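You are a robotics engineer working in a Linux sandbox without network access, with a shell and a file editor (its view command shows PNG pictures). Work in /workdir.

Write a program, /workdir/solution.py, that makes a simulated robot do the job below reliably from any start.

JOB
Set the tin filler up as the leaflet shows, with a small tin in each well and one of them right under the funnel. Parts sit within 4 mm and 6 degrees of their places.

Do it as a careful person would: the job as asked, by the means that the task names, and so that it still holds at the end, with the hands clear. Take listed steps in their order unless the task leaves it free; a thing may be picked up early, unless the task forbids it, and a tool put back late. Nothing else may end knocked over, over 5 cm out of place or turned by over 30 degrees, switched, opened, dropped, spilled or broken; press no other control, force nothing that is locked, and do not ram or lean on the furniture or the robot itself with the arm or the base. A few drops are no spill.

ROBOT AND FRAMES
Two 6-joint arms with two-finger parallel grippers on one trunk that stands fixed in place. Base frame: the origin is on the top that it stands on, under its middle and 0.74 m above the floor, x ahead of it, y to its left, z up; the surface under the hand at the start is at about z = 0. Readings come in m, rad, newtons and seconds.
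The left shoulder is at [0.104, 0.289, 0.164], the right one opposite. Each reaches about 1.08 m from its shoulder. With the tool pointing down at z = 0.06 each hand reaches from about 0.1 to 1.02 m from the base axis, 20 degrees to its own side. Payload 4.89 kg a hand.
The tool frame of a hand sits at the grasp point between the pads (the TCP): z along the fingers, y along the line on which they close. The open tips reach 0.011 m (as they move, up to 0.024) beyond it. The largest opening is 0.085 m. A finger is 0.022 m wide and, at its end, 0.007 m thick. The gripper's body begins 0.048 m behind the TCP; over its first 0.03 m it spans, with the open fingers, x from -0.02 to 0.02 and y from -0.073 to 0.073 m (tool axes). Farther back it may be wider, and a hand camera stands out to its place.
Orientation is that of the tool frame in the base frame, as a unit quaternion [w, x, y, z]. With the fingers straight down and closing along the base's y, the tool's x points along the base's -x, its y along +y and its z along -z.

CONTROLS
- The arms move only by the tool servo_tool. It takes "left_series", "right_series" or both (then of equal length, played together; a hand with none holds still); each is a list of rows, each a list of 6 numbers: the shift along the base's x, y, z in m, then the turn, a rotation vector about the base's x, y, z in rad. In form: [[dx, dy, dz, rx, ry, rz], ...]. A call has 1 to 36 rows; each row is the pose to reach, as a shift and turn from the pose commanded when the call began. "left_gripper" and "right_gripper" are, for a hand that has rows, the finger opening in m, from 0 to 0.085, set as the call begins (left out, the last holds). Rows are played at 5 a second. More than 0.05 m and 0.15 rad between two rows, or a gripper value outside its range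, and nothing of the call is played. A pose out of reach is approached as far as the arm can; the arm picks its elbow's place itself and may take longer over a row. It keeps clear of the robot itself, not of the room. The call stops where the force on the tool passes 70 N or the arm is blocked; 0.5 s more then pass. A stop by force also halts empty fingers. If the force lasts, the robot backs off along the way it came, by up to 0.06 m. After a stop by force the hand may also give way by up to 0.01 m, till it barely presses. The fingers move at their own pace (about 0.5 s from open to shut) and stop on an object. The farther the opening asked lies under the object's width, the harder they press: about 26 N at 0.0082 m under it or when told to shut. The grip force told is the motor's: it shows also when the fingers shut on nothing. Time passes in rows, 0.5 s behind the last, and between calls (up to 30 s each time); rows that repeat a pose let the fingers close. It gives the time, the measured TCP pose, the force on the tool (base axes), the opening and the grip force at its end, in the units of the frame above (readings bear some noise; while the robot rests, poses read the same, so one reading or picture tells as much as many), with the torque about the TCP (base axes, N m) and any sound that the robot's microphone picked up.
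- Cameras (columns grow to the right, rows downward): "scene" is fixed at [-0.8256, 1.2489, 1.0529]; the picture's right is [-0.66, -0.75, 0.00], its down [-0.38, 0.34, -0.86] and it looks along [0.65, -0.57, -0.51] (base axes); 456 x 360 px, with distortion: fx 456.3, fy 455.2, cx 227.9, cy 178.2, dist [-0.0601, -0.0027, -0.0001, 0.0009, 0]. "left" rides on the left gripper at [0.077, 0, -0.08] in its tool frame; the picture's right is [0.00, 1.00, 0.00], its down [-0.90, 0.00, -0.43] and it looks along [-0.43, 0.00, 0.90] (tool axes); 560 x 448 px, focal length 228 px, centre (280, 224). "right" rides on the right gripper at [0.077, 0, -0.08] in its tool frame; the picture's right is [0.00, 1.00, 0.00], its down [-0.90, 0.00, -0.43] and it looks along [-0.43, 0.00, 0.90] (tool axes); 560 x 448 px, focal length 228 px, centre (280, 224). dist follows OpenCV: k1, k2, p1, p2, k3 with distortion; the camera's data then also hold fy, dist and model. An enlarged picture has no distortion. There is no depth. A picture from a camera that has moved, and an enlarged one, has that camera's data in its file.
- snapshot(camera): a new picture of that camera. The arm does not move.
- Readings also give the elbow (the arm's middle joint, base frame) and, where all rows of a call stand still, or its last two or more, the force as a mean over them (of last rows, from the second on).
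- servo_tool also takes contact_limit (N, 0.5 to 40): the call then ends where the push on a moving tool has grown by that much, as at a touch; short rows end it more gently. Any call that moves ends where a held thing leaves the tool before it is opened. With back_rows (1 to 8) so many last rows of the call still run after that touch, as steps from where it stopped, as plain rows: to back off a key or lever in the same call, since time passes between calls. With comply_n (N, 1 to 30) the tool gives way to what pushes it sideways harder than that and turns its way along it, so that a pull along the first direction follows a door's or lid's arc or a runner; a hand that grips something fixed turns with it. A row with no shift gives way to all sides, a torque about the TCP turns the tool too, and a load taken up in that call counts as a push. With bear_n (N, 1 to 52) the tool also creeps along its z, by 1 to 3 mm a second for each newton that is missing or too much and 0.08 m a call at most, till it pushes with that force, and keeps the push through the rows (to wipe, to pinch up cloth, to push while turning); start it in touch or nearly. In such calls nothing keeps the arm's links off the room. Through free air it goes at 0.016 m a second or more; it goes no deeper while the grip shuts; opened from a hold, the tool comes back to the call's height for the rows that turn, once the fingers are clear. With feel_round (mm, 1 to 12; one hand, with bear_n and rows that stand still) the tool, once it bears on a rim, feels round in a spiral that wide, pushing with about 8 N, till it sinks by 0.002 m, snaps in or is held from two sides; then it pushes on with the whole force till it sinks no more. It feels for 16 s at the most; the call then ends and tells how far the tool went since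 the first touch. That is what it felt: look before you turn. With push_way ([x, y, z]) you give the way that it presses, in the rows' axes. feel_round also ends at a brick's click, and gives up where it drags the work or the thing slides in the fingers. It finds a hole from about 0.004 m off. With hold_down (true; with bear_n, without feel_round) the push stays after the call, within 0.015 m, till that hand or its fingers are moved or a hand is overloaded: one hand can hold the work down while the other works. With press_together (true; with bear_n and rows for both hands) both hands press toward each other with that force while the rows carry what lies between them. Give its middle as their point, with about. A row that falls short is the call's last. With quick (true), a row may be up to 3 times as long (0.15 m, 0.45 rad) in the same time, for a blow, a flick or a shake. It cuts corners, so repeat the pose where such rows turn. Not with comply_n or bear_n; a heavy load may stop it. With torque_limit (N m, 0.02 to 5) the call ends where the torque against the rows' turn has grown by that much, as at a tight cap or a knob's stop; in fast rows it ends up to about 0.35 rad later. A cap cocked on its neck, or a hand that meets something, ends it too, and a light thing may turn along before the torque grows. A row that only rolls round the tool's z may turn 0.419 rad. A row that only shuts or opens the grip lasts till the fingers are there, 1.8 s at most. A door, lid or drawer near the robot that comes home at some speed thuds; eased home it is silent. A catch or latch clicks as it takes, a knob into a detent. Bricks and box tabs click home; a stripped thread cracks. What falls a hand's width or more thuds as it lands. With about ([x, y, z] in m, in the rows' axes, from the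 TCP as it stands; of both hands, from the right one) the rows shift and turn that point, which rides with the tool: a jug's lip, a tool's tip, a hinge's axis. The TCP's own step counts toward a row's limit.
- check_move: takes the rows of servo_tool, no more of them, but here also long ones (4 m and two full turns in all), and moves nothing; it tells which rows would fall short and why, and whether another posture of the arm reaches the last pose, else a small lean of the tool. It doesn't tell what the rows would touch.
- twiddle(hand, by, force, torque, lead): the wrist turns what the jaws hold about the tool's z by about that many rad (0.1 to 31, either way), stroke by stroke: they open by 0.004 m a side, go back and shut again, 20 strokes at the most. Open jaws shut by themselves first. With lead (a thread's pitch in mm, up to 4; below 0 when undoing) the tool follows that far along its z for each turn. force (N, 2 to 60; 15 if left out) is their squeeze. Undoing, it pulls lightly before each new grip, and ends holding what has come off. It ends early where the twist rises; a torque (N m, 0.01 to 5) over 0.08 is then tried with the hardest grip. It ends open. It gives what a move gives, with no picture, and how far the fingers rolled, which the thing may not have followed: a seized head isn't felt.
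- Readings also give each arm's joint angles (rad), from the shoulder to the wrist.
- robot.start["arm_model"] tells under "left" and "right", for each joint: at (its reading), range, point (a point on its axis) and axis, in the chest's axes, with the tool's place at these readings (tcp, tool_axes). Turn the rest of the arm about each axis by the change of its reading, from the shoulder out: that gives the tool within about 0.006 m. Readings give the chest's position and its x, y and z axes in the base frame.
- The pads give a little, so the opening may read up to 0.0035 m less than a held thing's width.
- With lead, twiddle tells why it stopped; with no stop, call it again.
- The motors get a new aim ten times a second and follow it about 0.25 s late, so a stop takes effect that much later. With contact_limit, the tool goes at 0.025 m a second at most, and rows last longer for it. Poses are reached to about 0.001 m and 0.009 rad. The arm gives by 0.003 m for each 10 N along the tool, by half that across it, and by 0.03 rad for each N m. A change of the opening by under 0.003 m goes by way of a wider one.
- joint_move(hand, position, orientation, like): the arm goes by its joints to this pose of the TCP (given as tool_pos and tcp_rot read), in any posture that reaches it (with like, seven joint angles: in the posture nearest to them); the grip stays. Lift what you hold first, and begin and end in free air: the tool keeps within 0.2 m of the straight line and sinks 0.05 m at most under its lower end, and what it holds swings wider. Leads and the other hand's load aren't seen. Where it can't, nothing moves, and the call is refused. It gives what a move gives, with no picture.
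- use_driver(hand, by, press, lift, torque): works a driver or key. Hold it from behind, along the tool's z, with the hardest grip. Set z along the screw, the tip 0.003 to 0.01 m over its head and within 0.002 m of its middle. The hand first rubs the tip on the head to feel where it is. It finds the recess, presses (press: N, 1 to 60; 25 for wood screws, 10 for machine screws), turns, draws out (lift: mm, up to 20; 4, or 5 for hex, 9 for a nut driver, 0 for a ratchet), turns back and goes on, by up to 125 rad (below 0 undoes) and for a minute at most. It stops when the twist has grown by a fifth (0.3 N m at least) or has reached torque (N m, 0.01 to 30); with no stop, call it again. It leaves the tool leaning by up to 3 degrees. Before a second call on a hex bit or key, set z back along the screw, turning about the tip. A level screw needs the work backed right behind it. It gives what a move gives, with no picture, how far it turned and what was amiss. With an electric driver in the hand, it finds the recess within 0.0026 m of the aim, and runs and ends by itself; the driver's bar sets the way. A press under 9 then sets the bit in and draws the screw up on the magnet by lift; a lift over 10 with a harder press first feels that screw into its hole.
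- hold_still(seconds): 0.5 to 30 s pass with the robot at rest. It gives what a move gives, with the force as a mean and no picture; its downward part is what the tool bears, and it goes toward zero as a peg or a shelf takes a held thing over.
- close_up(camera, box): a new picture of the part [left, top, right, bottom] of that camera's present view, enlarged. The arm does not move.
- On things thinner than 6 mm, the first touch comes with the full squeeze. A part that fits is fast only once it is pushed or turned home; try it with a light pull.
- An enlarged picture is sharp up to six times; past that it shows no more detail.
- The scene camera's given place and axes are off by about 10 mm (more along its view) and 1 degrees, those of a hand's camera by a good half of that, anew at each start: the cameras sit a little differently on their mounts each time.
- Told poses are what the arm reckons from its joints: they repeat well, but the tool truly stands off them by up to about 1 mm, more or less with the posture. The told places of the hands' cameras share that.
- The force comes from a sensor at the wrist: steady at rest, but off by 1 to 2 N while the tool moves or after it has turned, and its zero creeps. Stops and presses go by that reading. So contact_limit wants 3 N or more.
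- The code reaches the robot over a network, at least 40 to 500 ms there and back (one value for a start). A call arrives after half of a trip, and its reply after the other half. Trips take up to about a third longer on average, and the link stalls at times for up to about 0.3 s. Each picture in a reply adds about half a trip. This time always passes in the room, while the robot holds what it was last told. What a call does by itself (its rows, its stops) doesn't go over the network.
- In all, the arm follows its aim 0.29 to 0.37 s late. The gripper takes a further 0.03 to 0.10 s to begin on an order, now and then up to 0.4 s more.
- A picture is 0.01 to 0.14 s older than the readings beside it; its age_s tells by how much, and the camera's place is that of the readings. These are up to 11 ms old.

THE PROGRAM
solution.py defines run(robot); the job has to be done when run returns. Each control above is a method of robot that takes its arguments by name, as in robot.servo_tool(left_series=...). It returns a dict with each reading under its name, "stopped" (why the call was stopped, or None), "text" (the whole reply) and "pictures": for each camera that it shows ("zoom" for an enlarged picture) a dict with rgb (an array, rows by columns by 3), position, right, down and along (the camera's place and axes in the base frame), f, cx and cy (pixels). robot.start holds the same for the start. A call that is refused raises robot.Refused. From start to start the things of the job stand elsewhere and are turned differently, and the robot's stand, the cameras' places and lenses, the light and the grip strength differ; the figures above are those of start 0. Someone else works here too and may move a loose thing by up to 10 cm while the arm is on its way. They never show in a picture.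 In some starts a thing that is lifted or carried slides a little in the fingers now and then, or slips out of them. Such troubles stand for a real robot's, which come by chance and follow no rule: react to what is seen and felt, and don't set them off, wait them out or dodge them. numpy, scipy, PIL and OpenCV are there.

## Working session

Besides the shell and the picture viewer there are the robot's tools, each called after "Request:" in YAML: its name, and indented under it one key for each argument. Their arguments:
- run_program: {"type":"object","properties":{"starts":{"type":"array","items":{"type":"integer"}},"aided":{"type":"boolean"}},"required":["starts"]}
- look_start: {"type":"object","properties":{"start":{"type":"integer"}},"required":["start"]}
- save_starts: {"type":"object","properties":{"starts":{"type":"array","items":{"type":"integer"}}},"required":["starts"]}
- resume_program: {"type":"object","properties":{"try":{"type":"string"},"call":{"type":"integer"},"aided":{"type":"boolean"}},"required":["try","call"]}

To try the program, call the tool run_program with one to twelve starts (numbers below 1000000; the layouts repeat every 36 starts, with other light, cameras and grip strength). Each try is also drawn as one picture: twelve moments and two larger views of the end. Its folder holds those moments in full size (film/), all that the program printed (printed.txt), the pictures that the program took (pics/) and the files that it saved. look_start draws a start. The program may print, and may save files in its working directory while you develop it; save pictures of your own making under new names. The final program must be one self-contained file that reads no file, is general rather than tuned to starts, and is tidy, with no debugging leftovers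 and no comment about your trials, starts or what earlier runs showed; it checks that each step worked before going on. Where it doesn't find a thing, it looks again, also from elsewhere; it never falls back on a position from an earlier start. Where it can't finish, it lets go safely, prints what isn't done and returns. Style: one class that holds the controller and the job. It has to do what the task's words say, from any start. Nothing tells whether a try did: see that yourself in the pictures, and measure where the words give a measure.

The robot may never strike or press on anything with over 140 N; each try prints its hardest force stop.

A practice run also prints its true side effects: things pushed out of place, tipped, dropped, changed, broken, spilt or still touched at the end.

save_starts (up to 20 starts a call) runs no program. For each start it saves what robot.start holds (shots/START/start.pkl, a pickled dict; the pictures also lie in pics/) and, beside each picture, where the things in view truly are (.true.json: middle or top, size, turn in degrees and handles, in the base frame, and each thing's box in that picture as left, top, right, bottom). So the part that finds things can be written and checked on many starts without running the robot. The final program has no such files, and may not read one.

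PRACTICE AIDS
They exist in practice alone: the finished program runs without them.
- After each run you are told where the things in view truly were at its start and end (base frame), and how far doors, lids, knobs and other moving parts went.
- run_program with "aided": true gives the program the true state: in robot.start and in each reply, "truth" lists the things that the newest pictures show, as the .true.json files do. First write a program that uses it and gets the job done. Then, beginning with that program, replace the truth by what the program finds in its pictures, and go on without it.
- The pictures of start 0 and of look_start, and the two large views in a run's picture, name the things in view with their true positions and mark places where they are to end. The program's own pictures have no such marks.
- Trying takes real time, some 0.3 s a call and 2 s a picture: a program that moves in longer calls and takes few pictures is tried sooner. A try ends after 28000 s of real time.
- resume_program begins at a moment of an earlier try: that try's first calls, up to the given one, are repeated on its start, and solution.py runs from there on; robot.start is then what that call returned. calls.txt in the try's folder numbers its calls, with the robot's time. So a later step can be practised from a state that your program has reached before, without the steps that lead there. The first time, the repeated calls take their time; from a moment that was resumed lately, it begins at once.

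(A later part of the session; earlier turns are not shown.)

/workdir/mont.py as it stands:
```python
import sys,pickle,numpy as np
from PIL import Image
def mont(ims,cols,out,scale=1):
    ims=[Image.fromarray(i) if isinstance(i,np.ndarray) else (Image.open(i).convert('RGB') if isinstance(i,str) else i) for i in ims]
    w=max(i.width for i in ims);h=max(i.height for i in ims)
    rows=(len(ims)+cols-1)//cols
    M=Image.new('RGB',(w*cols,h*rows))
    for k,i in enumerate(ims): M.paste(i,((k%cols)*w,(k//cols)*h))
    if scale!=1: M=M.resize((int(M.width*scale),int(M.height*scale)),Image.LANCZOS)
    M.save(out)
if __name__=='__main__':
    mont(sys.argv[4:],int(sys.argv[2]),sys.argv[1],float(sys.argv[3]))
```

View /workdir/v/a.png

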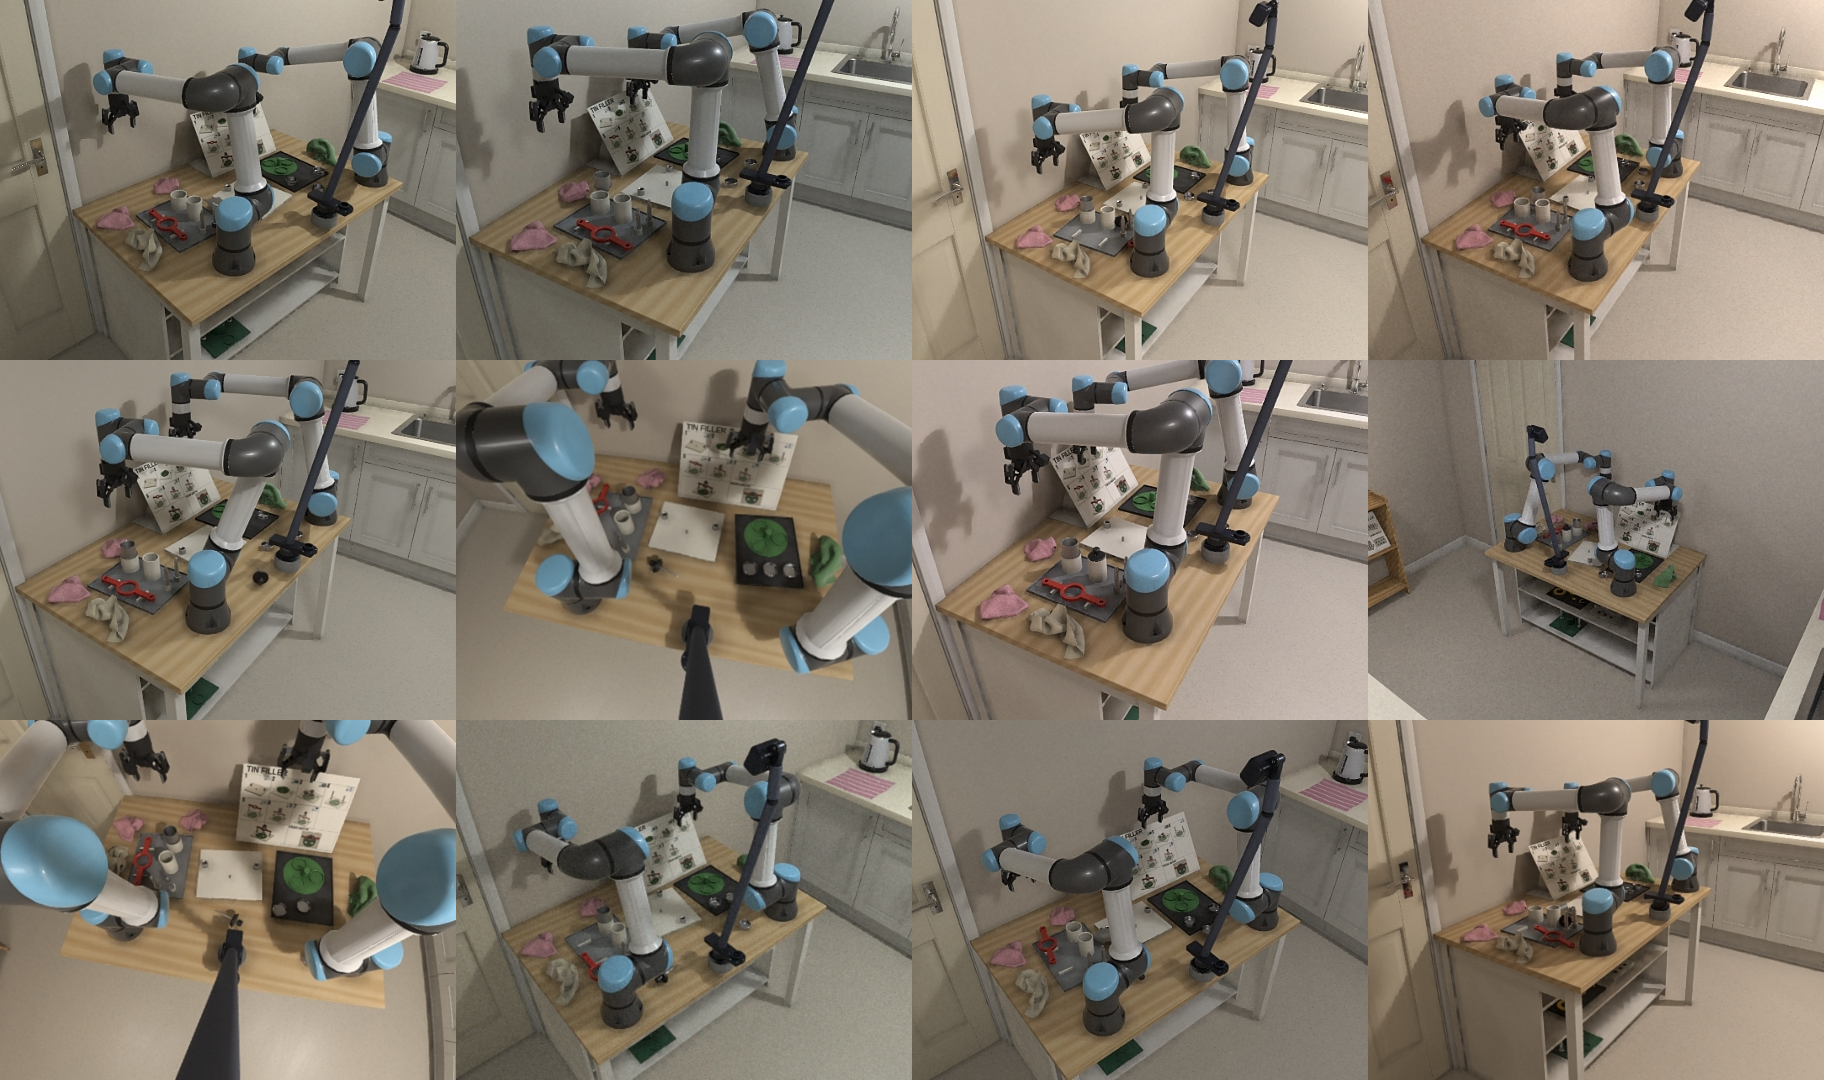

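```bash
cd /workdir; cat > lib0.py <<'E'
import numpy as np, cv2, pickle, json
from scipy.spatial.transform import Rotation as Rot
from PIL import Image
def quat(q): return Rot.from_quat([q[1],q[2],q[3],q[0]]).as_matrix()
DOWN=np.diag([-1.,1,-1])
def Rz(a): return Rot.from_rotvec([0,0,a]).as_matrix()
def Ry(a): return Rot.from_rotvec([0,a,0]).as_matrix()
def Rx(a): return Rot.from_rotvec([a,0,0]).as_matrix()
CAM=np.array([0.077,0,-0.08])
class X:
    def __init__(s,robot):
        s.r=robot; s.last=robot.start
        s.p={h:np.array(robot.start[h+'_tool_pos']) for h in('left','right')}
        s.R={h:quat(robot.start[h+'_tcp_rot']) for h in('left','right')}
    def move(s,h,p,R=None,step=0.045,astep=0.14,**kw):
        p=np.array(p,float); R=s.R[h] if R is None else R
        d=p-s.p[h]; rv=Rot.from_matrix(R@s.R[h].T).as_rotvec()
        n=max(1,int(np.ceil(max(np.linalg.norm(d)/step,np.linalg.norm(rv)/astep))))
        rows=[list(np.r_[d,rv]*(i+1)/n) for i in range(n)]
        o=s.r.servo_tool(**{h+'_series':rows},**kw)
        s.p[h]=p;s.R[h]=R;s.last=o
        print(h,np.round(p,3),'->',o[h+'_tool_pos'],o['stopped'],list(o.get('pictures',{})))
        return o
E
cat lib0.py > solution.py; cat >> solution.py <<'E'
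def run(robot):
    x=X(robot)
    T={t['name']:t for t in robot.start['truth']} if isinstance(robot.start['truth'],list) else None
    print(robot.start['truth'])
    L=np.array(T['filler leaflet']['centre'])
    R=Ry(-np.radians(32))@DOWN
    x.move('right',[0.42,L[1],0.33])
    cam=L+np.array([-0.24,0,0.15])
    o=x.move('right',cam-R@CAM,R)
    print(o['text'])
    o=robot.snapshot(camera='right')
    print(o['text'], o.keys())
    for b in ([90,70,290,230],[270,70,470,230],[90,200,290,360],[270,200,470,360]):
        o=robot.close_up(camera='right',box=b)
    print(o['text'], {k:v for k,v in o['pictures']['zoom'].items() if k!='rgb'},o['pictures']['zoom']['rgb'].shape)
E
```

```text
(no output)
```

Request:
run_program:
  starts: [0,2]
  aided: true

```text
start 0: the program ran to its end; ended at 4 s after 7 calls; force stops 0; side effects: none; picture: runs/003_start0/film.png
truly, at the start (base frame, m): filler base middle [0.308, 0.087, 0.018], turned 9.0 degrees; turntable middle [0.415, -0.195, 0.028], turned -65.0 degrees; small tin middle [0.273, -0.123, 0.015], turned -90.0 degrees; small tin middle [0.16, -0.166, 0.01], turned 175.0 degrees; small tin middle [0.249, -0.282, 0.015], turned -148.0 degrees; filler post middle [0.258, 0.397, 0.056], turned -91.0 degrees; filler post middle [0.256, 0.337, 0.056], turned -91.0 degrees; funnel bridge middle [0.37, 0.479, 0.023], turned -2.0 degrees; dropping funnel middle [0.342, 0.265, 0.033], turned 110.0 degrees; filler leaflet middle [0.64, -0.105, 0.133], turned -90.0 degrees; black parts tray middle [0.365, -0.195, 0.006], turned -90.0 degrees; pink sock middle [0.547, 0.601, 0.011], its own corners (two of the hem, then the upper outer ends) [[0.469, 0.563, 0.003], [0.573, 0.598, 0.019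], [0.566, 0.584, 0.002], [0.55, 0.603, 0.001]], the middle of its top edge [0.549, 0.682, 0.005], 45% lying open; pink sock middle [0.615, 0.308, 0.016], its own corners (two of the hem, then the upper outer ends) [[0.684, 0.298, 0.01], [0.577, 0.288, 0.049], [0.658, 0.307, 0.002], [0.659, 0.252, 0.009]], the middle of its top edge [0.611, 0.352, 0.001], 40% lying open; door lever middle [0.772, 0.811, 0.281], turned to -0.0 degrees (shut 0.0, open 40.0); grey parts tray middle [0.368, 0.409, 0.045], turned -91.0 degrees
truly, at the end (base frame, m): filler base middle [0.308, 0.087, 0.018], turned 9.0 degrees; turntable middle [0.415, -0.195, 0.028], turned -65.0 degrees; small tin middle [0.273, -0.123, 0.015], turned -90.0 degrees; small tin middle [0.16, -0.166, 0.01], turned 175.0 degrees; small tin middle [0.249, -0.282, 0.015], turned -148.0 degrees; filler post middle [0.258, 0.397, 0.056], turned -91.0 degrees; filler post middle [0.256, 0.337, 0.056], turned -91.0 degrees; funnel bridge middle [0.37, 0.479, 0.023], turned -2.0 degrees; dropping funnel middle [0.342, 0.265, 0.033], turned 110.0 degrees; filler leaflet middle [0.64, -0.105, 0.133], turned -90.0 degrees; black parts tray middle [0.365, -0.195, 0.006], turned -90.0 degrees; pink sock middle [0.547, 0.601, 0.011], its own corners (two of the hem, then the upper outer ends) [[0.469, 0.563, 0.003], [0.573, 0.598, 0.019], [0.566, 0.584, 0.002], [0.55, 0.603, 0.001]], the middle of its top edge [0.549, 0.682, 0.005], 45% lying open; pink sock middle [0.615, 0.308, 0.016], its own corners (two of the hem, then the upper outer ends) [[0.684, 0.298, 0.01], [0.577, 0.288, 0.049], [0.658, 0.307, 0.002], [0.659, 0.252, 0.009]], the middle of its top edge [0.611, 0.352, 0.001], 40% lying open; door lever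 middle [0.772, 0.811, 0.281], turned to -0.0 degrees (shut 0.0, open 40.0); grey parts tray middle [0.368, 0.409, 0.045], turned -91.0 degrees; green face cloth middle [0.329, -0.425, 0.031], its own corners [[0.356, -0.38, 0.003], [0.256, -0.392, 0.003], [0.268, -0.475, 0.003], [0.434, -0.418, 0.005]], 18% lying open
truly, parts that move: door lever turns from 0 (shut) to 40 (open) degrees: -0 at the start, -0 to -0 on the way, -0 at the end
65], 'yaw': -90.0, 'tilt': 0, 'foot_top_z': [0.0, 0.265]}, {'name': 'black parts tray', 'centre': [0.365, -0.195, 0.006], 'size': [0.24, 0.3, 0.012], 'yaw': -90.0, 'tilt': 0, 'foot_top_z': [0.0, 0.012]}, {'name': 'pink sock', 'centre': [0.547, 0.601, 0.011], 'corners': [[0.469, 0.563, 0.003], [0.578, 0.531, 0.018], [0.604, 0.624, 0.013], [0.546, 0.681, 0.014]], 'top_z': 0.034, 'own_corners': [[0.469, 0.563, 0.003], [0.573, 0.598, 0.019], [0.566, 0.584, 0.002], [0.55, 0.603, 0.001]], 'lies_open': 0.45, 'neck': [0.549, 0.682, 0.005]}, {'name': 'pink sock', 'centre': [0.615, 0.308, 0.016], 'corners': [[0.554, 0.317, 0.016], [0.656, 0.251, 0.002], [0.685, 0.303, 0.008], [0.605, 0.38, 0.004]], 'top_z': 0.056, 'own_corners': [[0.684, 0.298, 0.01], [0.577, 0.288, 0.049], [0.658, 0.307, 0.002], [0.659, 0.252, 0.009]], 'lies_open': 0.4, 'neck': [0.611, 0.352, 0.001]}, {'name': 'door lever', 'centre': [0.772, 0.811, 0.281], 'handles': [[0.694, 0.842, 0.282]], 'moves': 'turns', 'axis': [-1.0, 0.0, 0.0], 'pivot': [0.752, 0.772, 0.28], 'now': -0.0, 'shut_open': [0.0, 40.0]}, {'name': 'grey parts tray', 'centre': [0.368, 0.409, 0.045], 'size': [0.24, 0.3, 0.09], 'yaw': -91.0, 'tilt': 0, 'foot_top_z': [0.0, 0.09]}]
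right [ 0.42  -0.105  0.33 ] -> [0.4197, -0.1053, 0.3298] None []
right [ 0.508 -0.105  0.256] -> [0.5076, -0.1052, 0.256] None []
t: 3.0
left_tool_pos: [0.6399, 0.4721, 0.3308]
left_tcp_rot: [0.0, 0.0, 1.0, 0.0]
left_wrist_force: [0.6, -0.3, -0.1]
left_wrist_torque: [0.04, 0.1, 0.0]
left_width: 0.0853
left_grasp_force: 0.1
left_joint angles: [-0.321, 0.176, 0.0, 1.419, 1.597, 1.571, -0.321]
left_elbow: [0.1331, 0.4372, 0.5821]
right_tool_pos: [0.5076, -0.1052, 0.256]
right_tcp_rot: [0.274, 0.0, 0.962, 0.0]
right_wrist_force: [0.0, 0.1, 0.3]
right_wrist_torque: [-0.06, 0.03, -0.01]
right_width: 0.0853
right_grasp_force: 0.0
right_joint angles: [0.475, -0.023, 0.0, 2.058, 2.539, 1.813, 0.41]
right_elbow: [0.048, -0.4179, 0.5892]
right joints allow a turn about the tool's z of: [2.618, -3.316]
chest position: [0.0, -0.0, 0.1641]
chest axes: [[1.0, 0.0, 0.0], [0.0, 1.0, 0.0], [0.0, 0.0, 1.0]]
taken dict_keys(['stopped', 'text', 'taken', 'truth', 'pictures'])
2.80 times; it has an f, cx and cy of its own {'position': array([ 0.3998, -0.1055,  0.2833]), 'right': array([ 2.e-04,  1.e+00, -6.e-04]), 'down': array([5.382e-01, 5.000e-04, 8.428e-01]), 'along': array([ 8.428e-01, -5.000e-04, -5.382e-01]), 'f': 637.3, 'cx': 28.0, 'cy': 67.2, 'age_s': 0.047} (448, 560, 3)

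start 2: the program ran to its end; ended at 6 s after 7 calls; force stops 0; side effects: none; picture: runs/003_start2/film.png
truly, at the start (base frame, m): filler base middle [0.366, 0.045, 0.018], turned -90.0 degrees; turntable middle [0.415, -0.245, 0.028], turned -65.0 degrees; small tin middle [0.175, -0.105, 0.01], turned 28.0 degrees; small tin middle [0.097, -0.199, 0.01], turned -123.0 degrees; small tin middle [0.248, -0.305, 0.015], turned -14.0 degrees; filler post middle [0.249, 0.327, 0.056], turned -85.0 degrees; filler post middle [0.255, 0.267, 0.056], turned -85.0 degrees; funnel bridge middle [0.179, 0.259, 0.012], turned 89.0 degrees; dropping funnel middle [0.452, 0.311, 0.06], turned -85.0 degrees; plunger middle [0.321, 0.257, 0.034], turned -126.0 degrees; filler leaflet middle [0.645, -0.154, 0.133], turned -89.0 degrees; pink sock middle [0.547, 0.551, 0.011], its own corners (two of the hem, then the upper outer ends) [[0.469, 0.513, 0.003], [0.573, 0.548, 0.019], [0.566, 0.534, 0.002], [0.55, 0.553, 0.001]], the middle of its top edge [0.549, 0.632, 0.005], 45% lying open; pink sock middle [0.615, 0.258, 0.016], its own corners (two of the hem, then the upper outer ends) [[0.684, 0.248, 0.01], [0.577, 0.238, 0.049], [0.658, 0.257, 0.002], [0.659, 0.202, 0.009]], the middle of its top edge [0.611, 0.302, 0.001], 40% lying open; grey parts tray middle [0.357, 0.352, 0.045], turned -85.0 degrees; black parts tray middle [0.365, -0.245, 0.006], turned -90.0 degrees; cream muslin middle [0.33, 0.554, 0.017], its own corners [[0.439, 0.52, 0.001], [0.339, 0.538, 0.001], [0.252, 0.637, 0.002], [0.359, 0.506, 0.051]], 24% lying open
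truly, at the end (base frame, m): filler base middle [0.366, 0.045, 0.018], turned -90.0 degrees; turntable middle [0.415, -0.245, 0.028], turned -65.0 degrees; small tin middle [0.175, -0.105, 0.01], turned 28.0 degrees; small tin middle [0.097, -0.199, 0.01], turned -123.0 degrees; small tin middle [0.248, -0.305, 0.015], turned -14.0 degrees; filler post middle [0.249, 0.327, 0.056], turned -85.0 degrees; filler post middle [0.255, 0.267, 0.056], turned -85.0 degrees; funnel bridge middle [0.179, 0.259, 0.012], turned 89.0 degrees; dropping funnel middle [0.452, 0.311, 0.06], turned -85.0 degrees; plunger middle [0.321, 0.257, 0.034], turned -126.0 degrees; filler leaflet middle [0.645, -0.154, 0.133], turned -89.0 degrees; pink sock middle [0.547, 0.551, 0.011], its own corners (two of the hem, then the upper outer ends) [[0.469, 0.513, 0.003], [0.573, 0.548, 0.019], [0.566, 0.534, 0.002], [0.55, 0.553, 0.001]], the middle of its top edge [0.549, 0.632, 0.005], 45% lying open; pink sock middle [0.615, 0.258, 0.016], its own corners (two of the hem, then the upper outer ends) [[0.684, 0.248, 0.01], [0.577, 0.238, 0.049], [0.658, 0.257, 0.002], [0.659, 0.202, 0.009]], the middle of its top edge [0.611, 0.302, 0.001], 40% lying open; black parts tray middle [0.365, -0.245, 0.006], turned -90.0 degrees; grey parts tray middle [0.357, 0.352, 0.045], turned -85.0 degrees; cream muslin middle [0.33, 0.554, 0.017], its own corners [[0.439, 0.52, 0.001], [0.339, 0.538, 0.001], [0.252, 0.637, 0.002], [0.359, 0.506, 0.051]], 24% lying open
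551, 0.011], 'corners': [[0.469, 0.513, 0.003], [0.578, 0.481, 0.018], [0.604, 0.574, 0.013], [0.546, 0.631, 0.014]], 'top_z': 0.034, 'own_corners': [[0.469, 0.513, 0.003], [0.573, 0.548, 0.019], [0.566, 0.534, 0.002], [0.55, 0.553, 0.001]], 'lies_open': 0.45, 'neck': [0.549, 0.632, 0.005]}, {'name': 'pink sock', 'centre': [0.615, 0.258, 0.016], 'corners': [[0.554, 0.267, 0.016], [0.656, 0.201, 0.002], [0.685, 0.253, 0.008], [0.605, 0.33, 0.004]], 'top_z': 0.056, 'own_corners': [[0.684, 0.248, 0.01], [0.577, 0.238, 0.049], [0.658, 0.257, 0.002], [0.659, 0.202, 0.009]], 'lies_open': 0.4, 'neck': [0.611, 0.302, 0.001]}, {'name': 'grey parts tray', 'centre': [0.357, 0.352, 0.045], 'size': [0.24, 0.3, 0.09], 'yaw': -85.0, 'tilt': 0, 'foot_top_z': [0.0, 0.09]}, {'name': 'black parts tray', 'centre': [0.365, -0.245, 0.006], 'size': [0.24, 0.3, 0.012], 'yaw': -90.0, 'tilt': 0, 'foot_top_z': [0.0, 0.012]}, {'name': 'cream muslin', 'centre': [0.33, 0.554, 0.017], 'corners': [[0.224, 0.576, 0.008], [0.439, 0.52, 0.001], [0.437, 0.557, 0.011], [0.239, 0.632, 0.001]], 'top_z': 0.067, 'own_corners': [[0.439, 0.52, 0.001], [0.339, 0.538, 0.001], [0.252, 0.637, 0.002], [0.359, 0.506, 0.051]], 'lies_open': 0.24}]
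right [ 0.42  -0.154  0.33 ] -> [0.4197, -0.1542, 0.3302] None []
right [ 0.513 -0.154  0.256] -> [0.5129, -0.1539, 0.2562] None []
t: 3.4
left_tool_pos: [0.5589, 0.4117, 0.2751]
left_tcp_rot: [0.0, -0.001, 1.0, 0.001]
left_wrist_force: [-0.3, -0.6, 0.1]
left_wrist_torque: [0.07, -0.02, -0.01]
left_width: 0.0853
left_grasp_force: 0.1
left_joint angles: [-0.255, -0.012, 0.0, 1.766, 1.756, 1.573, -0.253]
left_elbow: [0.057, 0.412, 0.589]
right_tool_pos: [0.5129, -0.1539, 0.2562]
right_tcp_rot: [0.274, -0.002, 0.962, 0.002]
right_wrist_force: [-0.8, 0.8, -0.9]
right_wrist_torque: [-0.1, -0.14, -0.07]
right_width: 0.0853
right_grasp_force: 0.0
right_joint angles: [0.36, -0.093, 0.0, 2.128, 2.562, 1.752, 0.305]
right_elbow: [0.0208, -0.427, 0.5871]
right joints allow a turn about the tool's z of: [2.618, -3.316]
chest position: [0.0, 0.0001, 0.1641]
chest axes: [[1.0, 0.0, 0.0], [0.0, 1.0, 0.0], [0.0, 0.0, 1.0]]
taken dict_keys(['stopped', 'text', 'taken', 'truth', 'pictures'])
2.80 times; it has an f, cx and cy of its own {'position': array([ 0.4052, -0.1541,  0.2837]), 'right': array([-0.0041,  1.    ,  0.0046]), 'down': array([ 0.5398, -0.0017,  0.8418]), 'along': array([ 0.8418,  0.0059, -0.5398]), 'f': 637.3, 'cx': 28.0, 'cy': 67.2, 'age_s': 0.128} (448, 560, 3)
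```

```bash
cd /workdir; ls runs/003_start0 runs/003_start0/*/; cat runs/003_start0/calls.txt; python3 -c "
from mont import *
import glob
for s in (0,2):
    f=sorted(glob.glob(f'runs/003_start{s}/pics/*zoom*.png'));print(f)
    mont([Image.open(x).rotate(180) for x in f[::-1]],2,f'v/l{s}.png')
"
```

```text
runs/003_start0:
calls.txt
film
film.png
pics
printed.txt
solution.py

runs/003_start0/film/:
00_0s.png
01_0s.png
02_0s.png
03_0s.png
04_0s.png
05_0s.png
06_4s.png
07_4s.png
08_4s.png
09_4s.png
10_4s.png
11_4s.png

runs/003_start0/pics/:
000_left.json
000_left.png
000_right.json
000_right.png
000_scene.json
000_scene.png
003_right.json
003_right.png
004_zoom.json
004_zoom.png
005_zoom.json
005_zoom.png
006_zoom.json
006_zoom.png
007_zoom.json
007_zoom.png
1 1.5 s servo_tool
2 3.0 s servo_tool
3 3.2 s snapshot
4 3.4 s close_up
5 3.6 s close_up
6 3.8 s close_up
7 3.9 s close_up
['runs/003_start0/pics/004_zoom.png', 'runs/003_start0/pics/005_zoom.png', 'runs/003_start0/pics/006_zoom.png', 'runs/003_start0/pics/007_zoom.png']
['runs/003_start2/pics/004_zoom.png', 'runs/003_start2/pics/005_zoom.png', 'runs/003_start2/pics/006_zoom.png', 'runs/003_start2/pics/008_zoom.png']
```

View /workdir/v/l0.png

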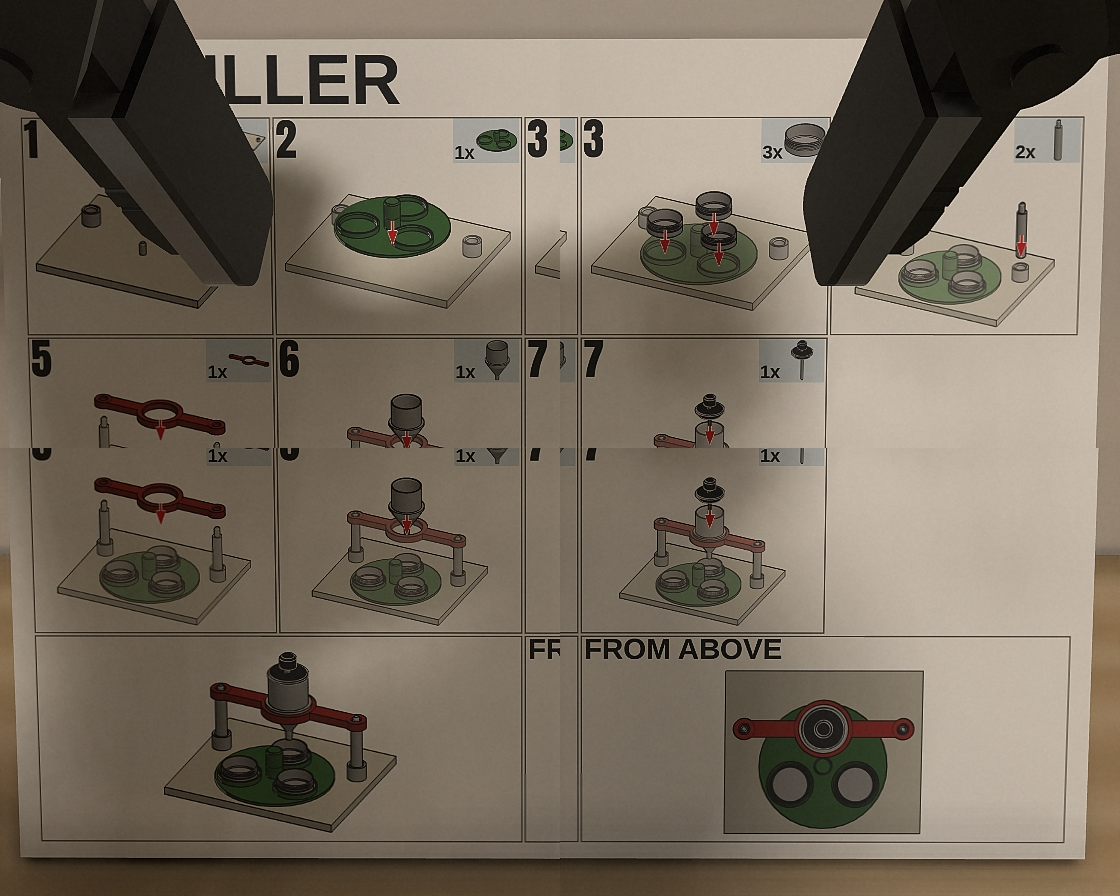

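View /workdir/v/l2.png

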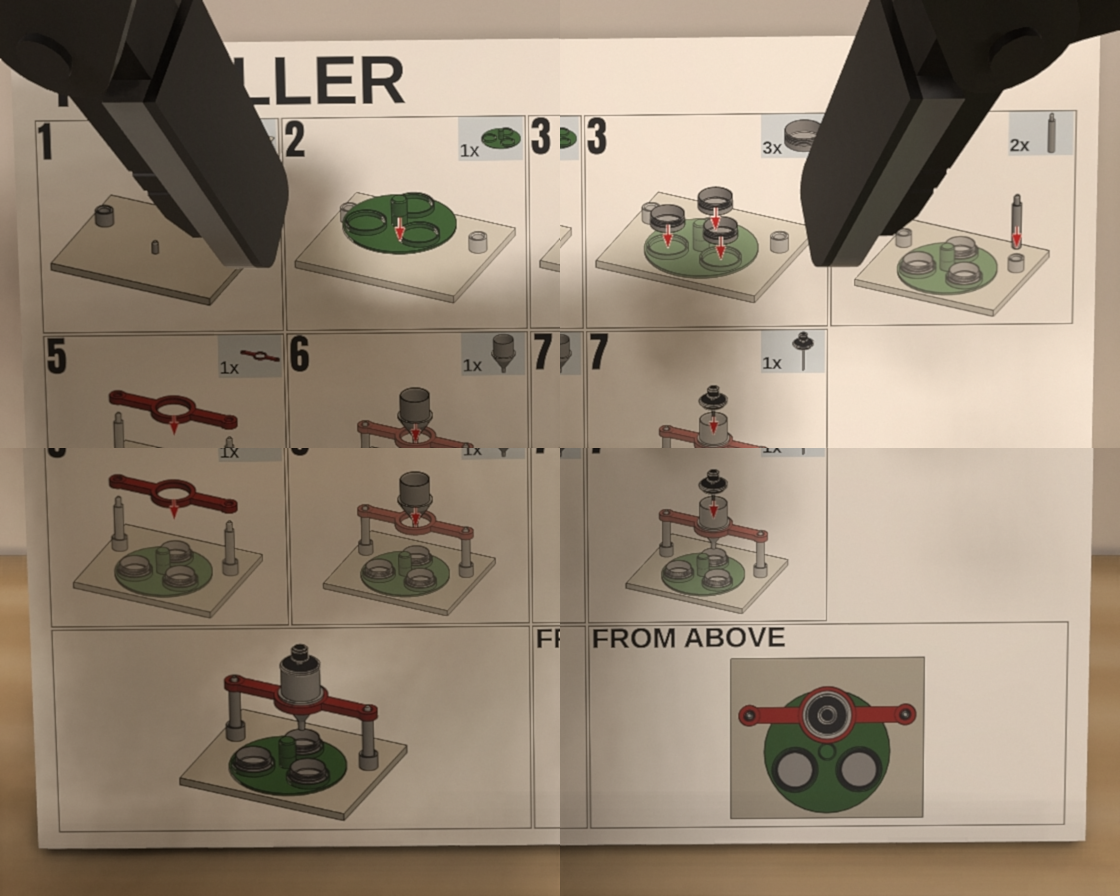

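```bash
cd /workdir; cat lib0.py > solution.py; cat >> solution.py <<'E'
def run(robot):
    x=X(robot); log=[]
    def snap(h,box=None):
        o=robot.snapshot(camera=h) if box is None else robot.close_up(camera=h,box=box)
        p=list(o['pictures'].values())[0]
        log.append(dict(pic=p,hand=h,read={k:v for k,v in x.last.items() if k not in('pictures','text')},truth=o['truth']))
    x.move('right',[0.45,-0.45,0.35])
    x.move('left',[0.40,0.36,0.25]); snap('left'); snap('left',[140,20,420,244])
    x.move('left',[0.36,0.08,0.25]); snap('left'); snap('left',[140,20,420,244])
    x.move('left',[0.30,-0.15,0.25]); snap('left'); snap('left',[140,20,420,244])
    x.move('left',[0.45,0.2,0.35])
    x.move('left',[0.45,0.65,0.35])
    x.move('right',[0.35,0.0,0.3])
    x.move('right',[0.25,0.18,0.28]); snap('right'); snap('right',[140,20,420,244])
    snap('scene')
    pickle.dump(log,open('log.pkl','wb'))
E
sed -i 's/^        print(h,np.round/        if o["stopped"] or np.linalg.norm(p-o[h+"_tool_pos"])>0.003: print(o["text"][:300],h,np.round/' solution.py lib0.py
```

```text
(no output)
```

Request:
run_program:
  starts: [0,1,6]
  aided: true

```text
start 0: the program ran to its end; ended at 20 s after 17 calls; force stops 0; side effects: none; picture: runs/004_start0/film.png
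truly, at the start (base frame, m): filler base middle [0.308, 0.087, 0.018], turned 9.0 degrees; turntable middle [0.415, -0.195, 0.028], turned -65.0 degrees; small tin middle [0.273, -0.123, 0.015], turned -90.0 degrees; small tin middle [0.16, -0.166, 0.01], turned 175.0 degrees; small tin middle [0.249, -0.282, 0.015], turned -148.0 degrees; filler post middle [0.258, 0.397, 0.056], turned -91.0 degrees; filler post middle [0.256, 0.337, 0.056], turned -91.0 degrees; funnel bridge middle [0.37, 0.479, 0.023], turned -2.0 degrees; dropping funnel middle [0.342, 0.265, 0.033], turned 110.0 degrees; filler leaflet middle [0.64, -0.105, 0.133], turned -90.0 degrees; black parts tray middle [0.365, -0.195, 0.006], turned -90.0 degrees; pink sock middle [0.547, 0.601, 0.011], its own corners (two of the hem, then the upper outer ends) [[0.469, 0.563, 0.003], [0.573, 0.598, 0.019], [0.566, 0.584, 0.002], [0.55, 0.603, 0.001]], the middle of its top edge [0.549, 0.682, 0.005], 45% lying open; pink sock middle [0.615, 0.308, 0.016], its own corners (two of the hem, then the upper outer ends) [[0.684, 0.298, 0.01], [0.577, 0.288, 0.049], [0.658, 0.307, 0.002], [0.659, 0.252, 0.009]], the middle of its top edge [0.611, 0.352, 0.001], 40% lying open; door lever middle [0.772, 0.811, 0.281], turned to -0.0 degrees (shut 0.0, open 40.0); grey parts tray middle [0.368, 0.409, 0.045], turned -91.0 degrees
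truly, at the end (base frame, m): filler base middle [0.308, 0.087, 0.018], turned 9.0 degrees; turntable middle [0.415, -0.195, 0.028], turned -65.0 degrees; small tin middle [0.273, -0.123, 0.015], turned -90.0 degrees; small tin middle [0.16, -0.166, 0.01], turned 175.0 degrees; small tin middle [0.249, -0.282, 0.015], turned -148.0 degrees; filler post middle [0.258, 0.397, 0.056], turned -91.0 degrees; filler post middle [0.256, 0.337, 0.056], turned -91.0 degrees; funnel bridge middle [0.37, 0.479, 0.023], turned -2.0 degrees; dropping funnel middle [0.342, 0.265, 0.033], turned 110.0 degrees; plunger middle [0.277, 0.271, 0.04], turned -150.0 degrees; pink sock middle [0.547, 0.601, 0.011], its own corners (two of the hem, then the upper outer ends) [[0.469, 0.563, 0.003], [0.573, 0.598, 0.019], [0.566, 0.584, 0.002], [0.55, 0.603, 0.001]], the middle of its top edge [0.549, 0.682, 0.005], 45% lying open; cream muslin middle [0.33, 0.604, 0.017], its own corners [[0.439, 0.57, 0.001], [0.339, 0.588, 0.001], [0.252, 0.687, 0.002], [0.359, 0.556, 0.051]], 24% lying open; door lever middle [0.772, 0.811, 0.281], turned to -0.0 degrees (shut 0.0, open 40.0); grey parts tray middle [0.368, 0.409, 0.045], turned -91.0 degrees
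truly, parts that move: door lever turns from 0 (shut) to 40 (open) degrees: -0 at the start, -0 to -0 on the way, -0 at the end

start 1: the program ran to its end; ended at 19 s after 17 calls; force stops 0; side effects: none; picture: runs/004_start1/film.png
truly, at the start (base frame, m): filler base middle [0.355, 0.095, 0.018], turned -90.0 degrees; turntable middle [0.417, -0.219, 0.028], turned -70.0 degrees; small tin middle [0.133, -0.053, 0.01], turned 115.0 degrees; small tin middle [0.276, -0.206, 0.015], turned -95.0 degrees; small tin middle [0.128, -0.251, 0.01], turned 87.0 degrees; filler post middle [0.264, 0.402, 0.056], turned -95.0 degrees; filler post middle [0.259, 0.342, 0.056], turned -95.0 degrees; funnel bridge middle [0.345, 0.483, 0.023], turned -8.0 degrees; dropping funnel middle [0.494, 0.287, 0.058], turned -97.0 degrees; filler leaflet middle [0.64, -0.105, 0.133], turned -90.0 degrees; black parts tray middle [0.368, -0.214, 0.006], turned -95.0 degrees; pink sock middle [0.615, 0.308, 0.016], its own corners (two of the hem, then the upper outer ends) [[0.684, 0.298, 0.01], [0.577, 0.288, 0.049], [0.658, 0.307, 0.002], [0.659, 0.252, 0.009]], the middle of its top edge [0.611, 0.352, 0.001], 40% lying open; pink sock middle [0.547, 0.601, 0.011], its own corners (two of the hem, then the upper outer ends) [[0.469, 0.563, 0.003], [0.573, 0.598, 0.019], [0.566, 0.584, 0.002], [0.55, 0.603, 0.001]], the middle of its top edge [0.549, 0.682, 0.005], 45% lying open; grey parts tray middle [0.375, 0.407, 0.045], turned -95.0 degrees; cream muslin middle [0.33, 0.604, 0.017], its own corners [[0.439, 0.57, 0.001], [0.339, 0.588, 0.001], [0.252, 0.687, 0.002], [0.359, 0.556, 0.051]], 24% lying open
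truly, at the end (base frame, m): filler base middle [0.355, 0.095, 0.018], turned -90.0 degrees; turntable middle [0.417, -0.219, 0.028], turned -70.0 degrees; small tin middle [0.133, -0.053, 0.01], turned 115.0 degrees; small tin middle [0.276, -0.206, 0.015], turned -95.0 degrees; small tin middle [0.128, -0.251, 0.01], turned 87.0 degrees; filler post middle [0.264, 0.402, 0.056], turned -95.0 degrees; filler post middle [0.259, 0.342, 0.056], turned -95.0 degrees; funnel bridge middle [0.345, 0.483, 0.023], turned -8.0 degrees; dropping funnel middle [0.494, 0.287, 0.058], turned -97.0 degrees; plunger middle [0.158, 0.246, 0.029], turned -65.0 degrees; pink sock middle [0.547, 0.601, 0.011], its own corners (two of the hem, then the upper outer ends) [[0.469, 0.563, 0.003], [0.573, 0.598, 0.019], [0.566, 0.584, 0.002], [0.55, 0.603, 0.001]], the middle of its top edge [0.549, 0.682, 0.005], 45% lying open; cream muslin middle [0.33, 0.604, 0.017], its own corners [[0.439, 0.57, 0.001], [0.339, 0.588, 0.001], [0.252, 0.687, 0.002], [0.359, 0.556, 0.051]], 24% lying open; grey parts tray middle [0.375, 0.407, 0.045], turned -95.0 degrees

start 6: the program ran to its end; ended at 22 s after 17 calls; force stops 0; side effects: filler post1 is still touched; picture: runs/004_start6/film.png
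truly, at the start (base frame, m): filler base middle [0.324, 0.066, 0.018], turned 175.0 degrees; turntable middle [0.365, -0.245, 0.028], turned -65.0 degrees; small tin middle [0.116, -0.067, 0.01], turned -51.0 degrees; small tin middle [0.223, -0.317, 0.015], turned -90.0 degrees; filler post middle [0.207, 0.335, 0.056], turned -92.0 degrees; filler post middle [0.205, 0.276, 0.056], turned -92.0 degrees; funnel bridge middle [0.319, 0.417, 0.023], turned -2.0 degrees; dropping funnel middle [0.406, 0.295, 0.06], turned -92.0 degrees; plunger middle [0.301, 0.298, 0.065], turned -92.0 degrees; filler leaflet middle [0.59, -0.155, 0.133], turned -90.0 degrees; pink sock middle [0.565, 0.258, 0.016], its own corners (two of the hem, then the upper outer ends) [[0.634, 0.248, 0.01], [0.527, 0.238, 0.049], [0.608, 0.257, 0.002], [0.609, 0.202, 0.009]], the middle of its top edge [0.561, 0.302, 0.001], 40% lying open; grey parts tray middle [0.317, 0.347, 0.045], turned -92.0 degrees; pink sock middle [0.497, 0.551, 0.011], its own corners (two of the hem, then the upper outer ends) [[0.419, 0.513, 0.003], [0.523, 0.548, 0.019], [0.516, 0.534, 0.002], [0.5, 0.553, 0.001]], the middle of its top edge [0.499, 0.632, 0.005], 45% lying open; black parts tray middle [0.315, -0.245, 0.006], turned -90.0 degrees; cream muslin middle [0.28, 0.554, 0.017], its own corners [[0.389, 0.52, 0.001], [0.289, 0.538, 0.001], [0.202, 0.637, 0.002], [0.309, 0.506, 0.051]], 24% lying open
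truly, at the end (base frame, m): filler base middle [0.324, 0.066, 0.018], turned 175.0 degrees; turntable middle [0.365, -0.245, 0.028], turned -65.0 degrees; small tin middle [0.116, -0.067, 0.01], turned -51.0 degrees; small tin middle [0.223, -0.317, 0.015], turned -90.0 degrees; filler post middle [0.212, 0.34, 0.056], turned -92.0 degrees; filler post middle [0.206, 0.276, 0.056], turned -92.0 degrees; funnel bridge middle [0.32, 0.418, 0.023], turned -2.0 degrees; dropping funnel middle [0.407, 0.296, 0.06], turned -92.0 degrees; plunger middle [0.302, 0.299, 0.065], turned -92.0 degrees; grey parts tray middle [0.318, 0.348, 0.045], turned -92.0 degrees; pink sock middle [0.497, 0.551, 0.011], its own corners (two of the hem, then the upper outer ends) [[0.419, 0.513, 0.003], [0.523, 0.548, 0.019], [0.516, 0.534, 0.002], [0.5, 0.553, 0.001]], the middle of its top edge [0.499, 0.632, 0.005], 45% lying open; cream muslin middle [0.28, 0.554, 0.017], its own corners [[0.389, 0.52, 0.001], [0.289, 0.538, 0.001], [0.202, 0.637, 0.002], [0.309, 0.506, 0.051]], 24% lying open; pink sock middle [0.565, 0.258, 0.016], its own corners (two of the hem, then the upper outer ends) [[0.634, 0.248, 0.01], [0.527, 0.238, 0.049], [0.608, 0.257, 0.002], [0.609, 0.202, 0.009]], the middle of its top edge [0.561, 0.302, 0.001], 40% lying open
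t: 15.8
left_tool_pos: [0.4505, 0.6022, 0.3507]
left_tcp_rot: [0.001, 0.001, 1.0, -0.003]
left_wrist_force: [0.5, 0.0, -0.5]
left_wrist_torque: [-0.01, 0.08, 0.01]
left_width: 0.0853
left_grasp_force: 0.1
left_joint angles: [-0.756, -0.194, 0.0, 1.733, 1.536, 1.566, -0.757]
left_elbow: [0.005, 0.359 left [0.45 0.65 0.35] -> [0.4505, 0.6022, 0.3507] stopped in row 10 (left hand): the arm was blocked; the commanded pose is now the measured one []
```

```bash
cd /workdir; ls runs; ls runs/*_start1
```

```text
003_start0
003_start2
004_start0
004_start1
004_start6
calls.txt
film
film.png
log.pkl
pics
printed.txt
solution.py
```

```bash
cd /workdir; python3 -c "
from mont import *
for s in (0,1,6):
    L=pickle.load(open(f'runs/004_start{s}/log.pkl','rb'))
    mont([l['pic']['rgb'][::-1,::-1].copy() if l['hand']!='scene' else l['pic']['rgb'] for l in L],3,f'v/s{s}.png')
"
```

```text
(no output)
```

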